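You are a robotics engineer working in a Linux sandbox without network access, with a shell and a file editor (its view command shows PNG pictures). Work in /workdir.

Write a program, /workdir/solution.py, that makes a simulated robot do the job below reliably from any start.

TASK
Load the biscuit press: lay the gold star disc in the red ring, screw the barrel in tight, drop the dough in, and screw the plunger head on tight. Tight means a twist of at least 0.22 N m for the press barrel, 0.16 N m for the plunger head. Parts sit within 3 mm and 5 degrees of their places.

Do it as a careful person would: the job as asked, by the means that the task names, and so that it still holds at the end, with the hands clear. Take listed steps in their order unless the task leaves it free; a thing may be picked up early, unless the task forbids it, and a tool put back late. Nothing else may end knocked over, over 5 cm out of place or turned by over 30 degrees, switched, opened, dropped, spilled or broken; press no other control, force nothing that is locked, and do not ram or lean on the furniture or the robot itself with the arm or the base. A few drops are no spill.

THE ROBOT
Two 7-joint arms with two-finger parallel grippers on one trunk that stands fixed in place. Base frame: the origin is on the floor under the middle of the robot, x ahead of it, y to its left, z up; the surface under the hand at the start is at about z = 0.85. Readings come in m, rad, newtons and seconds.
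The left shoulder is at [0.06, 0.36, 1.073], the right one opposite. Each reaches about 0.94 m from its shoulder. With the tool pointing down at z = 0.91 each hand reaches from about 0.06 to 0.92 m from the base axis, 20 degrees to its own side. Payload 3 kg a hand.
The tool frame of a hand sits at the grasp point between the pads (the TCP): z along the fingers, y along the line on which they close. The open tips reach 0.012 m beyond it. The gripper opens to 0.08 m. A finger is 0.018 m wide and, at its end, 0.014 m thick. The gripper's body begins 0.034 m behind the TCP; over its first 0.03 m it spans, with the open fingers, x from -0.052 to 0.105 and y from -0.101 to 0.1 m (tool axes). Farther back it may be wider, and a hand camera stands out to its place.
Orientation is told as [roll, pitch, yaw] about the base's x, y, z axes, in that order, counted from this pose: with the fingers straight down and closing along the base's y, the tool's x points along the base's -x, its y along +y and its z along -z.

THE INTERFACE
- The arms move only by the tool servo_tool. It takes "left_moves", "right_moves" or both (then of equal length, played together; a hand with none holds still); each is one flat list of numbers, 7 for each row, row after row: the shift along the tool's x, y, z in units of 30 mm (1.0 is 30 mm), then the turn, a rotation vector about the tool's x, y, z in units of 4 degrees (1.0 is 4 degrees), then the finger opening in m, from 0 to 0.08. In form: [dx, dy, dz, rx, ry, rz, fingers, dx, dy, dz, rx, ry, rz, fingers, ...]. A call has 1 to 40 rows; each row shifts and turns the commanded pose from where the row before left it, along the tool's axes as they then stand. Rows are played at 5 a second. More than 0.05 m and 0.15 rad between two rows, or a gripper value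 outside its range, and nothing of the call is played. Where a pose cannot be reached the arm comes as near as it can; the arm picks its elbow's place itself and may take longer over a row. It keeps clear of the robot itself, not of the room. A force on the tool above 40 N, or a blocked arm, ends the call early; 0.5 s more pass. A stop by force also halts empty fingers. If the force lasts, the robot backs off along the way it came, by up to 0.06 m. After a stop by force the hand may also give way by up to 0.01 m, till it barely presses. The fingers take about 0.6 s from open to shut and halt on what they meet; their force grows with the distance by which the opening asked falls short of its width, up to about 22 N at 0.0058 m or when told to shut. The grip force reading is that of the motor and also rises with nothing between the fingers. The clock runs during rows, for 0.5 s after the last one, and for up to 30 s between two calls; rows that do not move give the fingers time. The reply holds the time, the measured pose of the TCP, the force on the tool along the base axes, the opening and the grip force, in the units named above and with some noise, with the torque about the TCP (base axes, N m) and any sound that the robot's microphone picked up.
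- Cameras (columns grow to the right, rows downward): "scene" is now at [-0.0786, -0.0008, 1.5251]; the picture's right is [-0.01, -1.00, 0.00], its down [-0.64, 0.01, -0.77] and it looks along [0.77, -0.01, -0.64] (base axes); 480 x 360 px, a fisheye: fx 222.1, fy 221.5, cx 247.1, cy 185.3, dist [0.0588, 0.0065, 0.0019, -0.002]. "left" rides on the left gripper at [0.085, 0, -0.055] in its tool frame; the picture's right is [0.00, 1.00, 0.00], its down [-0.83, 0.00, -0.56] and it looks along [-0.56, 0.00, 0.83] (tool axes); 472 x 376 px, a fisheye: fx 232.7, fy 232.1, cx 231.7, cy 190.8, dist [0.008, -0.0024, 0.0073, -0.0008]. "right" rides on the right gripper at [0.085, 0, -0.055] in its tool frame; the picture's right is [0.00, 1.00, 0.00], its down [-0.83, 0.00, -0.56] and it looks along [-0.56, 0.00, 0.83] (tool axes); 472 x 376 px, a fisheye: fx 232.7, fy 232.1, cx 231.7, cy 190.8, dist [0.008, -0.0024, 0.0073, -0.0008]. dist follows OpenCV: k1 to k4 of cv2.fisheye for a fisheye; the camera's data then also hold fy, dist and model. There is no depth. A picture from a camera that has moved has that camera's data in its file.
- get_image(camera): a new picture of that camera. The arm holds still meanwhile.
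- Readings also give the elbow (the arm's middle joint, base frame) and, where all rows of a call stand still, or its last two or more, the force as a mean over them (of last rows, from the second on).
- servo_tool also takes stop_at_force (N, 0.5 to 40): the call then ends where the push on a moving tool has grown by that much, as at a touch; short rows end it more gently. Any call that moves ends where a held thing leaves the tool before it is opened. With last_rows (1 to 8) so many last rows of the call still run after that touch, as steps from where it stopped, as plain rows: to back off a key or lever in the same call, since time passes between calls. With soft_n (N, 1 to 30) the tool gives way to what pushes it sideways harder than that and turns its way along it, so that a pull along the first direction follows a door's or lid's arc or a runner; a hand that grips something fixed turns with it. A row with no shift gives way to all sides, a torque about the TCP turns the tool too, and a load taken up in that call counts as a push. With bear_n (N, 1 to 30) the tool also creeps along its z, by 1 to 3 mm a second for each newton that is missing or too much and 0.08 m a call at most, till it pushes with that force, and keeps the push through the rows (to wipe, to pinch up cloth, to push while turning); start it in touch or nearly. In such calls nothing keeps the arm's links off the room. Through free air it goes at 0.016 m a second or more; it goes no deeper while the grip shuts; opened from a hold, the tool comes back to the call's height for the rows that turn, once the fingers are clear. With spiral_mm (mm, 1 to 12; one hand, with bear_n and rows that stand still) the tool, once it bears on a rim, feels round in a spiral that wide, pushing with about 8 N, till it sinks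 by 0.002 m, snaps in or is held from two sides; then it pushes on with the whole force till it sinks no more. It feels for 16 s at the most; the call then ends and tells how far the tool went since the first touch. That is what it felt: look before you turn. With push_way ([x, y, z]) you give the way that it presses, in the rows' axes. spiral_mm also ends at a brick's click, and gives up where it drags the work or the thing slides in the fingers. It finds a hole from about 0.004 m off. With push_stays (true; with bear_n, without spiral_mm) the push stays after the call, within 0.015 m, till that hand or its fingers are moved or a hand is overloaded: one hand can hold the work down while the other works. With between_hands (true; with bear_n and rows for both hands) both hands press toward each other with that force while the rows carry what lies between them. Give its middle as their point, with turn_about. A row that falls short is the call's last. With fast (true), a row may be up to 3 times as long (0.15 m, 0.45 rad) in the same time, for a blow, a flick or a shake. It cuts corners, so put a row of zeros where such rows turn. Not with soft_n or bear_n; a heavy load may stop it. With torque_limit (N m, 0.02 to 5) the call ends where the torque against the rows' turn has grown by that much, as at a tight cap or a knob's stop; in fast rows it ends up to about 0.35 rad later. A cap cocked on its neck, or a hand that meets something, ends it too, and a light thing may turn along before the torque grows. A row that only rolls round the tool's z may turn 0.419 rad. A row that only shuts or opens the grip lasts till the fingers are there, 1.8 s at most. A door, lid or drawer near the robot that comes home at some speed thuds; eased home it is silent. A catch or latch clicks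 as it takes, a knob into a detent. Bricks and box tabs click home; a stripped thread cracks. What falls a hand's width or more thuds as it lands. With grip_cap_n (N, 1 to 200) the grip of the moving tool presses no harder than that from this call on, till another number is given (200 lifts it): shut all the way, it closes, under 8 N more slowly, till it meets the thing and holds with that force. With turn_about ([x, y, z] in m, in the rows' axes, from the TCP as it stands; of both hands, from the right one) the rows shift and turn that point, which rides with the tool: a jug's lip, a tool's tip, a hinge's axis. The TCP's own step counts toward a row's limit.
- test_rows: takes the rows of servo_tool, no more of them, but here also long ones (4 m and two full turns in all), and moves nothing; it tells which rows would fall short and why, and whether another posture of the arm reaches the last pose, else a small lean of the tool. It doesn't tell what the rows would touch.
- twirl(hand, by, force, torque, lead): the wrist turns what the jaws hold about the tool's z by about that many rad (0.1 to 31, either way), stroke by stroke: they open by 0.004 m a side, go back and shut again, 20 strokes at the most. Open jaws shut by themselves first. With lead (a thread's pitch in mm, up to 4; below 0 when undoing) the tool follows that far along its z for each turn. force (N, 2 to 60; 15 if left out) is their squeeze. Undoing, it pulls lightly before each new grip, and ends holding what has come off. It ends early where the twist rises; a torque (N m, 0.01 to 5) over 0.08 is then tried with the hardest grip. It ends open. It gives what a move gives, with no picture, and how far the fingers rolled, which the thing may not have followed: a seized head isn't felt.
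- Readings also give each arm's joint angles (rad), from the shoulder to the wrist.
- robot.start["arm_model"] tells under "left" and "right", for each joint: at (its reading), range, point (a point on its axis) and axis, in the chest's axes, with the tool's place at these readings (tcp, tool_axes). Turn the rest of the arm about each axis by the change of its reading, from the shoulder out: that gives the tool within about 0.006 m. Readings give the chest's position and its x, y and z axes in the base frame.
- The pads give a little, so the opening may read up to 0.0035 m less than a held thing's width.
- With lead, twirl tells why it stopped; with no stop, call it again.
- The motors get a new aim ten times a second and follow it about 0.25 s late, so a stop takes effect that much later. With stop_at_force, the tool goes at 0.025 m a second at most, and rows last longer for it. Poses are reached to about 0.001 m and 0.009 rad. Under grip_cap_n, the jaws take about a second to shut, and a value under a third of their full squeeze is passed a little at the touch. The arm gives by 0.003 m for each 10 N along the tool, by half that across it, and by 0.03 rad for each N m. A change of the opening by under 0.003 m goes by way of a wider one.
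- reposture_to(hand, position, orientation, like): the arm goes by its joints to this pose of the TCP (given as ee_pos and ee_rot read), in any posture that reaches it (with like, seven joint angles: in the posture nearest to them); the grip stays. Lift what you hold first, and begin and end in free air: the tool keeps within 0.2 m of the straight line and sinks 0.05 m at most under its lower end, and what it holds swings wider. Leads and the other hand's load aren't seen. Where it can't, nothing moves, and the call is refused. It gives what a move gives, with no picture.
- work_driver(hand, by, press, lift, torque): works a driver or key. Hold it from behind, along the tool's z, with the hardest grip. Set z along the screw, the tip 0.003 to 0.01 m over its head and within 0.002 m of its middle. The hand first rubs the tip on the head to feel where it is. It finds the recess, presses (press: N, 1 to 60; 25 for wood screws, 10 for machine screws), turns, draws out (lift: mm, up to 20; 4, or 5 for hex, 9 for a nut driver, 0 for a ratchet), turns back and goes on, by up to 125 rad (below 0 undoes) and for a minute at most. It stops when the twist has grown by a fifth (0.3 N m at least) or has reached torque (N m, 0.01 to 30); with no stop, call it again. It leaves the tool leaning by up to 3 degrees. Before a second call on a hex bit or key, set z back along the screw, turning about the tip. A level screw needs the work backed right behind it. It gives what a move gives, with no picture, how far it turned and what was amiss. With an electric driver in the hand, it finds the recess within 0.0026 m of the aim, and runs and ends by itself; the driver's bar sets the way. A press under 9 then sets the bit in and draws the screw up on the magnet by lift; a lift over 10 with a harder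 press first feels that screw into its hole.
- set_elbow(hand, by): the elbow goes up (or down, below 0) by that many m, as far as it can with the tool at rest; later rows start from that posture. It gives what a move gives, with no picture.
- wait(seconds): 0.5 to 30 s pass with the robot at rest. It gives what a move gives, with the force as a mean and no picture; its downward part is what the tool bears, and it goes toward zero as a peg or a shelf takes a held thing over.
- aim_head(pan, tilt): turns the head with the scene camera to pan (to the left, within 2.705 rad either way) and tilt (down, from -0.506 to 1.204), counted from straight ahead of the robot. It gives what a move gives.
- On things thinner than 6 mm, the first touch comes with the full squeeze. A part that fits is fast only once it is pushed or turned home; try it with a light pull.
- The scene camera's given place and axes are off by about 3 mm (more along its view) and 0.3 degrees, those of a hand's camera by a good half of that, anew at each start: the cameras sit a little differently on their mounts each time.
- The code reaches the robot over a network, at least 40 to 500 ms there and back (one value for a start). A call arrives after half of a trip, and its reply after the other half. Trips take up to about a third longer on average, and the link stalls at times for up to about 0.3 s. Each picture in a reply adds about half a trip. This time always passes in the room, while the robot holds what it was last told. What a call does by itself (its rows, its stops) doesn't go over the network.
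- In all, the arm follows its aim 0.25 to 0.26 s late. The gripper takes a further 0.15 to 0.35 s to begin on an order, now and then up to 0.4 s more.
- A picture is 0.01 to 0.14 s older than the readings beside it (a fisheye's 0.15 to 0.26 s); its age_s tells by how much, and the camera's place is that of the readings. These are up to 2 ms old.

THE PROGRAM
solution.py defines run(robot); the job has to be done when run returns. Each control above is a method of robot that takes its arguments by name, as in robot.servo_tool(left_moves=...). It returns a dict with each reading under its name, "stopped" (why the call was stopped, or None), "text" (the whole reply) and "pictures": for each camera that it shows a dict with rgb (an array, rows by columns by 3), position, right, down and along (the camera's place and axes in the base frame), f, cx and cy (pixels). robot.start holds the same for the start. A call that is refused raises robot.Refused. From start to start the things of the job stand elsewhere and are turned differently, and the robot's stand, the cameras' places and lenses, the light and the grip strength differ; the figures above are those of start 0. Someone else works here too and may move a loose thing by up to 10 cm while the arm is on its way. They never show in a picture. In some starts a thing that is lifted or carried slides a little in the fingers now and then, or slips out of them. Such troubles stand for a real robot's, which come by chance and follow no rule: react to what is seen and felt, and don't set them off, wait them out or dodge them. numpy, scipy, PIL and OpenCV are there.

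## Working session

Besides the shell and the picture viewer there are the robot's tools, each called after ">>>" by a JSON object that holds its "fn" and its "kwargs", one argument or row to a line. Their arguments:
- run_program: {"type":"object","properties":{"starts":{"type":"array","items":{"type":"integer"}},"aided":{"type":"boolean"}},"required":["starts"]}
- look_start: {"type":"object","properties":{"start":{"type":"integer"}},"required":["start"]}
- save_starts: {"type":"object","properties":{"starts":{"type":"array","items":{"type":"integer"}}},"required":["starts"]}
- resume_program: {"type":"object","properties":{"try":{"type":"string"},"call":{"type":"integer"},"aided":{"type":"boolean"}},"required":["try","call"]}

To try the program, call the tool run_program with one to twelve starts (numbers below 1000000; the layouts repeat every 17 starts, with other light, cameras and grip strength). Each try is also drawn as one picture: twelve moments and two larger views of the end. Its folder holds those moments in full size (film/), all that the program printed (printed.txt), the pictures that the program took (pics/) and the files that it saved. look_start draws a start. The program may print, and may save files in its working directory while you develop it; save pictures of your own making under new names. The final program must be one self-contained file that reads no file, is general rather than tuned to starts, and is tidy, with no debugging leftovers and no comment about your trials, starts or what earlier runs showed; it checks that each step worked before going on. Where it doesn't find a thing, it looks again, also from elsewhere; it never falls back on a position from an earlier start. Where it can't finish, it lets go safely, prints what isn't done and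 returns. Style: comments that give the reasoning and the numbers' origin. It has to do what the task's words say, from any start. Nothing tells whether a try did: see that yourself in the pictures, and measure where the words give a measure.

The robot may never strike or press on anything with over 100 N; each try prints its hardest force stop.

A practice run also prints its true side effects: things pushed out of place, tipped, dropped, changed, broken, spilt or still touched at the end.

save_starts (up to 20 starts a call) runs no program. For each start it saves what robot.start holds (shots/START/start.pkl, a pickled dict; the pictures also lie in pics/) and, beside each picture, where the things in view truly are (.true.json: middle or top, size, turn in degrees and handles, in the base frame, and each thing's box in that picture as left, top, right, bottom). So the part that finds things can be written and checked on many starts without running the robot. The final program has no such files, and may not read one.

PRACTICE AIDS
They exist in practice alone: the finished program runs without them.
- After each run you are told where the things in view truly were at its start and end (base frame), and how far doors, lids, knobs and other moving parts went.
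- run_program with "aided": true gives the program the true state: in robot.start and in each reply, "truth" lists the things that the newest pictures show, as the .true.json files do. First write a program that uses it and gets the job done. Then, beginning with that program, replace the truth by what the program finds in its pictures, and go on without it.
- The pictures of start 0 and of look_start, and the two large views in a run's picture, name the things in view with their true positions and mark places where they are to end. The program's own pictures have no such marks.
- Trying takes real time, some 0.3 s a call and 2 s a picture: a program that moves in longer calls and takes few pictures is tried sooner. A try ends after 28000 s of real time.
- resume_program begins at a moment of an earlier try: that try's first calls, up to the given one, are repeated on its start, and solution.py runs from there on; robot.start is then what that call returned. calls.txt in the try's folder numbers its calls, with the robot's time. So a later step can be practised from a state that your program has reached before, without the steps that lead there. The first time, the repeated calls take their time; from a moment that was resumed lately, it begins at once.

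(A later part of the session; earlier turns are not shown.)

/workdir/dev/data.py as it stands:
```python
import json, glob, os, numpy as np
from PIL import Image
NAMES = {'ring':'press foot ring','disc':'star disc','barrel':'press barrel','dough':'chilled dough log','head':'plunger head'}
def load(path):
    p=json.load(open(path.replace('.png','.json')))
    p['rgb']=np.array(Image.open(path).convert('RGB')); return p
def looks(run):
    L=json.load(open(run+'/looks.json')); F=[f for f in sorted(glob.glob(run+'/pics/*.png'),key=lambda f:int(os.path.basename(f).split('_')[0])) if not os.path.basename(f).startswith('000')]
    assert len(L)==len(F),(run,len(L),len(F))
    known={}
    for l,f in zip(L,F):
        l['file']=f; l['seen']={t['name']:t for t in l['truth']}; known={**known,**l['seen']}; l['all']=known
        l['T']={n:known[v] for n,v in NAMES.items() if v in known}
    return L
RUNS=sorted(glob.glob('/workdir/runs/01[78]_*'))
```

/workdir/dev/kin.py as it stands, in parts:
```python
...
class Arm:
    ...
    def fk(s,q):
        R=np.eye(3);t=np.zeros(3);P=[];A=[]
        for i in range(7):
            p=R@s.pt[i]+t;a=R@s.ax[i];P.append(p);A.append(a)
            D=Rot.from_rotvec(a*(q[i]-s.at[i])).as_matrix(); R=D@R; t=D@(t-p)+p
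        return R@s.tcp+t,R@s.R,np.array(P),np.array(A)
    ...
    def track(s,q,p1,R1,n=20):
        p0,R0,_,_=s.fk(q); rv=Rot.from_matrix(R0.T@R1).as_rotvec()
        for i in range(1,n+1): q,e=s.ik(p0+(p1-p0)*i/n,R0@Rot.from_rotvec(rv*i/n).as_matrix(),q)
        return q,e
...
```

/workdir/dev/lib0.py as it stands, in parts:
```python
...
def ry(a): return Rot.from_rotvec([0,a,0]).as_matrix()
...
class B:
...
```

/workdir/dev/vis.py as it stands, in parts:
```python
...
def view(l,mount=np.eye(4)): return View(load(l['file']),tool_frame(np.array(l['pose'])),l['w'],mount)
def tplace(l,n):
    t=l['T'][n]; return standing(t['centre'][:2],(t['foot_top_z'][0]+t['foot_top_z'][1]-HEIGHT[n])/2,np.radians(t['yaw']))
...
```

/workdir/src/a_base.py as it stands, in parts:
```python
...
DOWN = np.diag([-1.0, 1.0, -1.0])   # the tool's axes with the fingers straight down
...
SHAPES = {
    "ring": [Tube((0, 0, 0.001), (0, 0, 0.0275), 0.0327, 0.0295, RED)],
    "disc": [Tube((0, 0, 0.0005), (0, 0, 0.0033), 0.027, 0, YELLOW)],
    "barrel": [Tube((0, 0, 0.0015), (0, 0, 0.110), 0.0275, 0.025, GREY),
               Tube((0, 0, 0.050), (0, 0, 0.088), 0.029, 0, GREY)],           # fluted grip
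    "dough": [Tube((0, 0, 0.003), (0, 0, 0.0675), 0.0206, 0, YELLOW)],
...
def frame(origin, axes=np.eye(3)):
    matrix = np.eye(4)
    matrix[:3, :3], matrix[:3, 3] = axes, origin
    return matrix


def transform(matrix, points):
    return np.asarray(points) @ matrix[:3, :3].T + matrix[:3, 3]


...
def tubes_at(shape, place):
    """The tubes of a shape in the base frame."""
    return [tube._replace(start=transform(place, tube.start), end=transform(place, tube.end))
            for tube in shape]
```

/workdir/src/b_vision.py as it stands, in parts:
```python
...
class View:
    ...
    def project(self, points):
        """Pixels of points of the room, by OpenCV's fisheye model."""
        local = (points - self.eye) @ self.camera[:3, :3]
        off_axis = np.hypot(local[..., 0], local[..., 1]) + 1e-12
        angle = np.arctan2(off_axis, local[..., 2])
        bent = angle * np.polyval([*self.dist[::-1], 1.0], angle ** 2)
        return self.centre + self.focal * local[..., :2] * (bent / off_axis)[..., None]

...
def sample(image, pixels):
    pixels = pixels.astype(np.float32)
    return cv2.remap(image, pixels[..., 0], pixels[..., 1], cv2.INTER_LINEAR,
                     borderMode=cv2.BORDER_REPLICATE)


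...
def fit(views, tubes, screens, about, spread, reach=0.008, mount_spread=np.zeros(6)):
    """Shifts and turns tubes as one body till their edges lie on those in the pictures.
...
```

```bash
cd /workdir/dev; python3 - <<'E'
from vis import *
for r in RUNS:
    L=looks(r); out=[]
    for n in ('disc','barrel','dough','head'):
        ls=[l for l in L if l['tag'] in('approach '+n,'gripped '+n)][-4:]
        out.append(' '.join('%4.1f,%4.1f'%tuple((np.array(l['pose'][:2])-ls[-2]['T'][n]['centre'][:2])*1000) for l in ls[:3]))
    print(r[-7:],' | '.join(out))
E
sed -n 1,12p /workdir/runs/018_start10/calls.txt | cut -c1-200; python3 - <<'E'
import pickle,numpy as np
np.set_printoptions(suppress=True,precision=3,linewidth=200)
for s in (0,5,9):
    st=pickle.load(open(f'/workdir/shots/{s}/start.pkl','rb')); m=st['arm_model']['left']
    print(st['chest position'],st['left_ee_pos'],st['left_ee_rot'],st['right_ee_pos'],st['right_ee_rot'],np.array(m['point'])[1]);
print(np.array(m['range']),list(st.keys()))
for s in range(17):
    st=pickle.load(open(f'/workdir/shots/{s}/start.pkl','rb')); print(s,st['chest position'],st['left_ee_pos'],st['left_ee_rot'],st['right_ee_pos'],st['right_ee_rot'],st['left_joint angles'],st['left_gripper_width'])
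E
```

```text
_start3  0.5, 0.5  0.1, 0.1  0.9, 0.6 | -0.6,-0.2  0.2,-0.7 -0.6,-0.8 | -0.5, 0.1  0.0,-0.1 -0.1, 0.8 |  0.5, 0.8 -0.3,-0.5 -0.7, 0.4
_start4  0.6,-1.2  0.2, 0.3  0.9,-0.2 |  0.3,-0.4  0.4,-0.2 -0.1,-0.2 |  1.0, 0.3  0.3, 0.6  0.2, 1.2 | -0.7,-1.0 -1.9,-1.5 -1.6,-0.6
_start5  0.3,-0.9  0.1, 0.5  0.4,-1.4 | -0.6,-2.0 -0.8,-1.8 -1.8,-2.0 | -1.5,-0.6 -1.0, 0.3 -1.3,-0.8 | -2.2, 0.5  0.4, 0.9 -0.2,-1.7
_start6  0.3,-0.1  0.8,-0.1  0.9, 0.7 | -2.0, 1.3 -0.9, 1.4 -1.2, 2.5 | -1.0,-0.7  0.3,-1.4 -0.4,-0.8 | -1.3,-0.7 -1.0,-0.5 -0.9,-0.9
_start7 -2.2, 0.4 -0.6,-1.5  0.3,-0.7 | -0.6, 3.8 -1.6, 1.6 -2.0, 2.0 | -1.2, 3.6 -1.7, 4.3 -0.6, 1.5 |  2.9,-2.0  0.1,-1.6  1.9,-0.6
_start8  0.4, 2.0 -0.5, 3.0  0.1, 2.0 |  1.3, 2.8  1.5, 0.9  1.1, 1.6 | -1.2, 0.5 -0.3, 0.0  0.7,-0.7 | -3.0, 0.3 -3.0,-0.2 -1.6,-0.6
start10  1.6, 0.5  2.3,-2.8  1.3,-3.0 | -0.9, 0.6 -4.0, 1.6 -2.9, 0.8 | -1.8, 0.4 -1.5, 3.4 -1.0, 1.6 |  0.7,-1.1  1.8, 0.6  2.3, 1.4
start11 -0.5, 2.0 -1.6, 0.3 -1.8, 1.2 | -0.8, 0.8  0.1,-0.9 -0.6,-0.5 | -2.2, 0.3 -1.4,-0.3  1.3, 0.4 | -2.1, 1.7 -1.1, 1.4  0.1, 2.4
start12  0.4,-0.1  0.8,-2.1  0.5,-1.4 | -1.3, 2.7 -1.7, 0.9 -2.1, 0.2 | -2.1,-0.2 -1.7,-0.8  0.2,-1.1 | -0.7,-1.1 -0.9,-0.9 -0.4,-0.3
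start13 -0.4,-0.3  0.2,-0.1  0.3,-0.1 | -0.5, 0.7 -0.4, 0.0  0.6, 0.6 |  0.4, 1.1 -0.2, 0.4 -0.9,-0.1 | -0.4,-1.0  0.1,-1.5  0.8,-0.9
start14 -1.3,-3.1 -2.7,-3.1 -1.1,-2.1 |  0.3,-0.7 -0.4,-0.3 -0.8,-0.8 | -0.9, 1.0 -2.2,-0.2 -1.6, 1.0 |  3.1,-0.1  3.4, 0.1  3.7, 1.0
start15  0.5,-0.3  0.1,-0.6 -0.1,-0.8 |  0.1, 1.3  0.2, 1.0  0.4, 1.0 | -0.8, 0.5  0.8,-0.5  0.5,-0.5 | -0.4,-0.4 -0.7, 0.1  0.2,-0.2
start16  0.4, 2.0 -0.8,-0.5  1.6, 0.3 | -0.5,-0.8  0.3,-2.2 -0.6, 0.9 |  1.7, 2.1  0.7,-0.6  1.5,-1.8 |  1.3,-3.5  5.0,-2.7  3.6,-2.7
start19 -0.1,-0.7 -0.2,-1.0  0.0,-0.5 |  0.4, 0.1  0.6,-0.1  0.3,-0.5 |  0.9,-0.5  1.1,-0.2  1.1, 0.1 |  0.6, 0.4  1.0, 0.3  0.7, 0.4
_start2 -0.2, 0.2  0.9, 0.0  0.5,-0.8 |  0.1,-1.4 -1.3,-1.0 -0.3,-1.3 | -1.6,-0.8 -1.4,-1.6 -0.6, 0.3 | -3.2, 0.6 -1.6, 0.1 -0.4,-0.6
_start9 -1.3, 0.1  0.1,-1.1 -0.6,-0.2 | -1.3, 0.3 -0.2, 1.0  0.8, 0.2 |  0.7, 0.1  0.5,-0.3  0.0,-0.7 |  1.1,-1.9  1.4,-1.6  0.0,-2.5
1 2.6 s servo_tool
2 4.7 s servo_tool
3 4.8 s get_image
4 6.8 s servo_tool
5 6.9 s get_image
6 8.5 s servo_tool
7 12.0 s servo_tool
8 12.1 s get_image
9 14.1 s servo_tool
10 14.2 s get_image
11 16.6 s servo_tool
12 18.1 s servo_tool
[-0.0001, 0.0, 1.073] [0.4981, 0.2155, 1.1188] [0.0, 0.0, 0.0] [0.5453, -0.2718, 1.172] [0.0, 0.0, 0.0] [0.06 0.36 0.  ]
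[0.0, -0.0001, 1.0728] [0.6127, 0.109, 1.0978] [0.0, 0.0, 0.0] [0.5463, -0.3161, 1.1996] [0.0, 0.0, 0.0] [0.06 0.36 0.  ]
[-0.0, 0.0, 1.0732] [0.531, 0.2389, 1.1257] [0.0, 0.0, 0.0] [0.6329, -0.285, 1.2029] [0.0, 0.0, 0.0] [0.06 0.36 0.  ]
[[-2.862  2.862]
 [-1.728  1.728]
 [-2.862  2.862]
 [ 0.105  3.037]
 [-2.862  2.862]
 [-0.576  3.124]
 [-3.648  2.077]] ['stopped', 'text', 'time_s', 'left_ee_pos', 'left_ee_rot', 'left_ft_force', 'left_wrist_torque', 'left_gripper_width', 'left_finger_force', 'left_joint angles', 'left_elbow', 'right_ee_pos', 'right_ee_rot', 'right_ft_force', 'right_wrist_torque', 'right_gripper_width', 'right_finger_force', 'right_joint angles', 'right_elbow', 'chest position', 'chest axes', 'head pan, tilt', 'pictures', 'arm_model']
0 [-0.0001, 0.0, 1.073] [0.4981, 0.2155, 1.1188] [0.0, 0.0, 0.0] [0.5453, -0.2718, 1.172] [0.0, 0.0, 0.0] [0.145, -0.297, 0.159, 2.264, 0.051, 1.173, 0.278] 0.0801
1 [0.0001, 0.0001, 1.073] [0.5148, 0.2685, 1.1981] [0.0, 0.0, 0.0] [0.5248, -0.2359, 1.187] [0.0, 0.0, 0.0] [0.12, -0.309, 0.066, 2.075, 0.021, 1.375, 0.18] 0.0798
2 [0.0, 0.0, 1.0731] [0.6251, 0.1107, 1.1805] [0.0, 0.0, 0.0] [0.5357, -0.2882, 1.187] [0.0, 0.0, 0.0] [0.346, 0.178, 0.079, 1.559, -0.014, 1.405, 0.424] 0.08
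3 [0.0001, -0.0, 1.0731] [0.6009, 0.2283, 1.1128] [0.0, 0.0, 0.0] [0.5153, -0.2433, 1.1919] [0.0, 0.0, 0.0] [0.14, -0.002, 0.099, 1.962, 0.0, 1.182, 0.237] 0.0801
4 [0.0, -0.0002, 1.073] [0.6681, 0.1937, 1.1977] [0.0, 0.0, 0.0] [0.4751, -0.2968, 1.1857] [0.0, 0.0, 0.0] [0.195, 0.23, 0.084, 1.445, -0.019, 1.468, 0.279] 0.08
5 [0.0, -0.0001, 1.0728] [0.6127, 0.109, 1.0978] [0.0, 0.0, 0.0] [0.5463, -0.3161, 1.1996] [0.0, 0.0, 0.0] [0.347, 0.161, 0.084, 1.792, -0.014, 1.189, 0.436] 0.0799
6 [-0.0001, -0.0002, 1.073] [0.6418, 0.1322, 1.1143] [0.0, 0.0, 0.0] [0.5544, -0.2951, 1.1098] [0.0, 0.0, 0.0] [0.302, 0.209, 0.079, 1.684, -0.017, 1.248, 0.384] 0.08
7 [0.0001, -0.0001, 1.0727] [0.5462, 0.3274, 1.1538] [0.0, 0.0, 0.0] [0.6476, -0.2001, 1.1457] [0.0, 0.0, 0.0] [-0.01, -0.23, 0.07, 2.112, 0.017, 1.26, 0.052] 0.08
8 [0.0, -0.0002, 1.0728] [0.5026, 0.1644, 1.1658] [0.0, 0.0, 0.0] [0.5699, -0.2538, 1.152] [0.0, 0.0, 0.0] [0.274, -0.246, 0.127, 2.093, 0.031, 1.292, 0.389] 0.0799
9 [-0.0, 0.0, 1.0732] [0.531, 0.2389, 1.1257] [0.0, 0.0, 0.0] [0.6329, -0.285, 1.2029] [0.0, 0.0, 0.0] [0.122, -0.222, 0.119, 2.175, 0.028, 1.189, 0.229] 0.0799
10 [0.0, 0.0002, 1.073] [0.5687, 0.3143, 1.1751] [0.0, 0.0, 0.0] [0.51, -0.2126, 1.103] [0.0, 0.0, 0.0] [0.035, -0.162, 0.051, 1.986, 0.009, 1.318, 0.082] 0.0802
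11 [-0.0001, -0.0001, 1.073] [0.5075, 0.1824, 1.1452] [0.0, 0.0, 0.0] [0.5221, -0.3524, 1.1945] [0.0, 0.0, 0.0] [0.215, -0.248, 0.148, 2.149, 0.038, 1.239, 0.346] 0.0798
12 [-0.0002, 0.0001, 1.073] [0.4847, 0.2457, 1.136] [0.0, 0.0, 0.0] [0.4917, -0.1584, 1.1736] [0.0, 0.0, 0.0] [0.115, -0.374, 0.131, 2.29, 0.051, 1.222, 0.22] 0.0798
13 [0.0001, -0.0001, 1.0732] [0.4669, 0.2359, 1.1603] [0.0, 0.0, 0.0] [0.534, -0.1545, 1.1255] [0.0, 0.0, 0.0] [0.127, -0.428, 0.143, 2.276, 0.061, 1.29, 0.241] 0.0798
14 [0.0002, -0.0, 1.0731] [0.5932, 0.2916, 1.1854] [-0.002, 0.0, -0.002] [0.6091, -0.2346, 1.1497] [0.0, 0.0, 0.0] [0.068, -0.082, 0.056, 1.871, 0.005, 1.353, 0.122] 0.0802
15 [0.0, -0.0, 1.0731] [0.5574, 0.2143, 1.1577] [0.0, 0.0, 0.0] [0.5331, -0.2601, 1.202] [0.0, 0.0, 0.0] [0.18, -0.136, 0.099, 2.002, 0.014, 1.276, 0.274] 0.0803
16 [-0.0002, 0.0, 1.0731] [0.5644, 0.2689, 1.1414] [0.0, 0.0, 0.0] [0.5252, -0.1639, 1.1275] [0.0, 0.0, 0.0] [0.087, -0.148, 0.086, 2.056, 0.014, 1.234, 0.169] 0.08
```

```bash
cd /workdir/dev
python3 - <<'E'
from kin import *
st=pickle.load(open('../shots/0/start.pkl','rb')); a=Arm(st,'left')
x,Q,P,A=a.fk(a.at); print((P-x)@Q, np.linalg.norm(P[3]-P[1]),np.linalg.norm(P[5]-P[3]))
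sh=np.array([.06,.36,1.073])
for z,lean in ((.88,0),(.95,0),(1.03,0),(1.1,0),(1.15,0),(.91,.35),(1.03,.35),(.87,-.85),(.87,.85)):
    last=None
    for d in np.arange(.5,1.0,.005):
        q,e=a.track(a.at if last is None else q,np.array([.06+d,.36,z]),ry(-lean)@DOWN,n=8 if last is None else 1)
        if e>5e-4: break
        last=d; qq=q
    w=np.array([last-.21*np.sin(lean),z+.21*np.cos(lean)-1.073]); print(z,lean,round(last,3),'stretch',np.hypot(w[0]-.088,w[1]),qq)
E
python3 - <<'E'
from vis import *
import pickle
ref=pickle.load(open('mounts.pkl','rb')); S={}; B={}
for r in RUNS:
    for l in looks(r):
        if l['cam']=='scene' or ' ' not in l['tag']: continue
        tag,n=l['tag'].split()
        if tag in('above','released') and n in('barrel','dough'):
            v=view(l,ref[r,l['cam']]); pl=tplace(l,'barrel'); g=np.array([(x,y,.11) for x in np.arange(-.02,.021,.004) for y in np.arange(-.02,.021,.004) if np.hypot(x,y)<.021])
            B.setdefault(l['tag'],[]).append(np.median(sample(v.hue,v.project(transform(pl,g))[None])[0,:,1]))
        if not(tag=='carried' or tag=='approach' and l['pose'][2]>1.02): continue
        v=view(l,ref[r,l['cam']])
        for k in ('barrel','dough','head'):
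            if k==n or k not in l['T'] or l['T'][k]['foot_top_z'][0]>0.853: continue
            pl=tplace(l,k); d=np.linalg.norm(pl[:2,3]-l['pose'][:2])
            if d>0.3: continue
            scr=[t for j in l['T'] if j!=k for t in tubes_at(SHAPES[j],tplace(l,j))]
            f=fit([v],tubes_at(SHAPES[k],pl),scr,pl,[.005,.005,0,0,0,0]); 
            p2=frame([.05*np.cos(d*1e3),.05*np.sin(d*1e3),0])@pl; g=fit([v],tubes_at(SHAPES[k],p2),scr,p2,[.005,.005,0,0,0,0])
            if f.in_sight>.5 and g.in_sight>.5: S.setdefault(k,[]).append((f.support,g.support,np.linalg.norm((f.shift@pl-pl)[:2,3])*1000))
for k,v in S.items(): v=np.array(v); print(k,len(v),'true',np.percentile(v[:,0],[0,5,50]),'false',np.percentile(v[:,1],[50,95,100]),'err',np.percentile(v[:,2],[50,95,100]))
for k,v in B.items(): print(k,np.percentile(v,[0,50,100]))
E
```

```text
[[ 0.438  0.145  0.046]
 [ 0.438  0.145  0.046]
 [ 0.53   0.158 -0.256]
 [ 0.455  0.134 -0.28 ]
 [ 0.085  0.024 -0.207]
 [ 0.085  0.024 -0.207]
 [ 0.     0.    -0.1  ]] 0.3265992345367638 0.39277270780949125
0.88 0 0.805 stretch 0.7172015058545265 [-0.     1.21   0.001  0.624 -0.001  1.307  0.   ]
0.95 0 0.8 stretch 0.7172956154891792 [ 0.002  1.109 -0.005  0.63   0.005  1.402 -0.001]
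1.03 0 0.785 stretch 0.7167272842581064 [ 0.004  0.98  -0.011  0.658  0.009  1.503 -0.002]
1.1 0 0.765 stretch 0.717285159472856 [ 0.006  0.882 -0.016  0.651  0.013  1.608 -0.003]
1.15 0 0.745 stretch 0.7169504864354304 [ 0.008  0.799 -0.02   0.667  0.014  1.676 -0.004]
0.91 0.35 0.87 stretch 0.7108179712118993 [-0.002  1.215  0.004  0.648 -0.005  0.928  0.001]
1.03 0.35 0.86 stretch 0.7167891905690412 [ 0.007  1.052 -0.02   0.638  0.019  1.101 -0.005]
0.87 -0.85 0.62 stretch 0.69276903128416 [-0.001  1.236  0.002  0.613 -0.002  2.142  0.001]
head 43 true [0.79 0.8  0.94] false [0.05 0.14 0.17] err [0.76 1.4  2.49]
dough 28 true [0.58 0.64 0.9 ] false [0.   0.15 0.19] err [1.47 2.92 3.05]
barrel 6 true [0.46 0.47 0.66] false [0.18 0.22 0.22] err [1.05 2.1  2.22]
released barrel [-0.05 -0.04 -0.01]
above barrel [-0.05 -0.04 -0.02]
released dough [0.13 0.25 0.29]
above dough [0.19 0.28 0.32]Traceback (most recent call last):
  File "<stdin>", line 11, in <module>
TypeError: unsupported operand type(s) for -: 'NoneType' and 'float'
```

```bash
cd /workdir && ls -la . src dev && cat src/a_base.py
```

```text
.:
total 48
drwxr-xr-x  8 agent agent  4096 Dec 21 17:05 .
drwxr-xr-x 22 root  root   4096 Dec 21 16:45 ..
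drwxr-xr-x  2 agent agent  4096 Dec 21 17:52 dev
drwxr-xr-x  2 agent agent  4096 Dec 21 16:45 pics
drwxr-xr-x 34 agent agent  4096 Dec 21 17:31 runs
drwxr-xr-x 19 agent agent  4096 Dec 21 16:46 shots
-rw-r--r--  1 agent agent 11821 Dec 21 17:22 solution.py
drwxr-xr-x  2 agent agent  4096 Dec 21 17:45 src
drwxr-xr-x  3 agent agent  4096 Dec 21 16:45 start0

dev:
total 104
drwxr-xr-x 2 agent agent  4096 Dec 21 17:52 .
drwxr-xr-x 8 agent agent  4096 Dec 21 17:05 ..
-rw-r--r-- 1 agent agent 10139 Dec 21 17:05 aided_quick.py
-rw-r--r-- 1 agent agent 10429 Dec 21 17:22 aided_stats.py
-rw-r--r-- 1 agent agent  1531 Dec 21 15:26 cam.py
-rw-r--r-- 1 agent agent   848 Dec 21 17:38 data.py
-rw-r--r-- 1 agent agent  1162 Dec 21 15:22 e1.py
-rw-r--r-- 1 agent agent  1399 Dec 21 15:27 e2.py
-rw-r--r-- 1 agent agent   685 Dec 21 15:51 e3.py
-rw-r--r-- 1 agent agent  1194 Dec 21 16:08 e4.py
-rw-r--r-- 1 agent agent  1453 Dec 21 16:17 e5.py
-rw-r--r-- 1 agent agent   881 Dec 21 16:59 e6.py
-rw-r--r-- 1 agent agent  3174 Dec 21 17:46 geom.py
-rw-r--r-- 1 agent agent  1782 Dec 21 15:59 kin.py
-rw-r--r-- 1 agent agent  3844 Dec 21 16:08 lib0.py
-rwxr-xr-x 1 agent agent    61 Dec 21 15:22 mk.sh
-rw-r--r-- 1 agent agent   762 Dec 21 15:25 mont.py
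-rw-r--r-- 1 agent agent  5853 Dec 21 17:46 mounts.pkl
-rw-r--r-- 1 agent agent  1405 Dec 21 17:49 t_detect.py
-rw-r--r-- 1 agent agent  2334 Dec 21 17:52 t_fit.py
-rw-r--r-- 1 agent agent  1316 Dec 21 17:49 vis.py

src:
total 32
drwxr-xr-x 2 agent agent  4096 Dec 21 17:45 .
drwxr-xr-x 8 agent agent  4096 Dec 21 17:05 ..
-rw-r--r-- 1 agent agent  3604 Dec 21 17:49 a_base.py
-rw-r--r-- 1 agent agent 17580 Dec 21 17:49 b_vision.py
"""Load a biscuit press: disc into the ring, barrel in, dough in, plunger head on.

The hand cameras find the parts by fitting models of them, made of tubes, to the edges in the
pictures. One hand works at a time. The press stays on the table, whose friction takes up the
twist while the hand bears down on the part that it screws in.

A hand's pose is [x, y, z, roll, pitch, yaw], with the yaw counted on past half a turn, because
the wrist has ends. A part's place is a 4 x 4 frame at the middle of its foot, z up its axis.
"""
from collections import namedtuple

import cv2
import numpy as np
from scipy import ndimage
from scipy.spatial.transform import Rotation

UP = np.array([0.0, 0.0, 1.0])
DOWN = np.diag([-1.0, 1.0, -1.0])   # the tool's axes with the fingers straight down
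HANDS = ("left", "right")
TABLE_Z = 0.85
TIP = 0.012                         # the fingertips reach this far beyond the TCP
PALM = 0.034                        # the gripper's body begins this far behind it
OPEN = 0.08

# The parts' sizes in m, measured on the parts.
RADIUS = {"ring": 0.033, "disc": 0.0275, "barrel": 0.0275, "dough": 0.021, "head": 0.033}
HEIGHT = {"ring": 0.027, "disc": 0.003, "barrel": 0.110, "dough": 0.070, "head": 0.105}

# Their looks, as tubes that end a little short where an edge is rounded or chamfered. A tube's
# edges are sought in the picture channel that it names; one without a channel only hides things.
GREY, RED, YELLOW = range(3)
Tube = namedtuple("Tube", "start end radius bore channel")
SHAPES = {
    "ring": [Tube((0, 0, 0.001), (0, 0, 0.0275), 0.0327, 0.0295, RED)],
    "disc": [Tube((0, 0, 0.0005), (0, 0, 0.0033), 0.027, 0, YELLOW)],
    "barrel": [Tube((0, 0, 0.0015), (0, 0, 0.110), 0.0275, 0.025, GREY),
               Tube((0, 0, 0.050), (0, 0, 0.088), 0.029, 0, GREY)],           # fluted grip
    "dough": [Tube((0, 0, 0.003), (0, 0, 0.0675), 0.0206, 0, YELLOW)],
    "head": [Tube((0, 0, 0.0012), (0, 0, 0.018), 0.0325, 0, RED),             # cap
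             Tube((0, 0, 0.020), (0, 0, 0.091), 0.004, 0, None),              # rod
             Tube((-0.029, 0, 0.099), (0.029, 0, 0.099), 0.0065, 0, RED)],    # handle
}
POST_TOP = TABLE_Z + 0.022          # where the discs lie on their stand


class Trouble(Exception):
    """A step went wrong in a way that a fresh look and a new attempt may mend."""


class GiveUp(Exception):
    """The job can't be carried on safely."""


def unit(vectors):
    return vectors / (np.linalg.norm(vectors, axis=-1, keepdims=True) + 1e-12)


def wrap(angle, period=2 * np.pi):
    return (angle + period / 2) % period - period / 2


def turn(rotvec):
    return Rotation.from_rotvec(rotvec).as_matrix()


def frame(origin, axes=np.eye(3)):
    matrix = np.eye(4)
    matrix[:3, :3], matrix[:3, 3] = axes, origin
    return matrix


def transform(matrix, points):
    return np.asarray(points) @ matrix[:3, :3].T + matrix[:3, 3]


def tool_frame(pose):
    return frame(pose[:3], Rotation.from_euler("xyz", pose[3:]).as_matrix() @ DOWN)


def make_pose(xy, z, yaw, pitch=0.0):
    return np.array([xy[0], xy[1], z, 0.0, pitch, yaw])


def raised(pose, z):
    return np.r_[pose[:2], z, pose[3:]]


def standing(xy, z=TABLE_Z, yaw=0.0):
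    return frame([xy[0], xy[1], z], turn(yaw * UP))


def heading(vector):
    return np.arctan2(vector[1], vector[0])


def tilt(place):
    return np.arccos(np.clip(place[2, 2], -1, 1))


def tubes_at(shape, place):
    """The tubes of a shape in the base frame."""
    return [tube._replace(start=transform(place, tube.start), end=transform(place, tube.end))
            for tube in shape]
```

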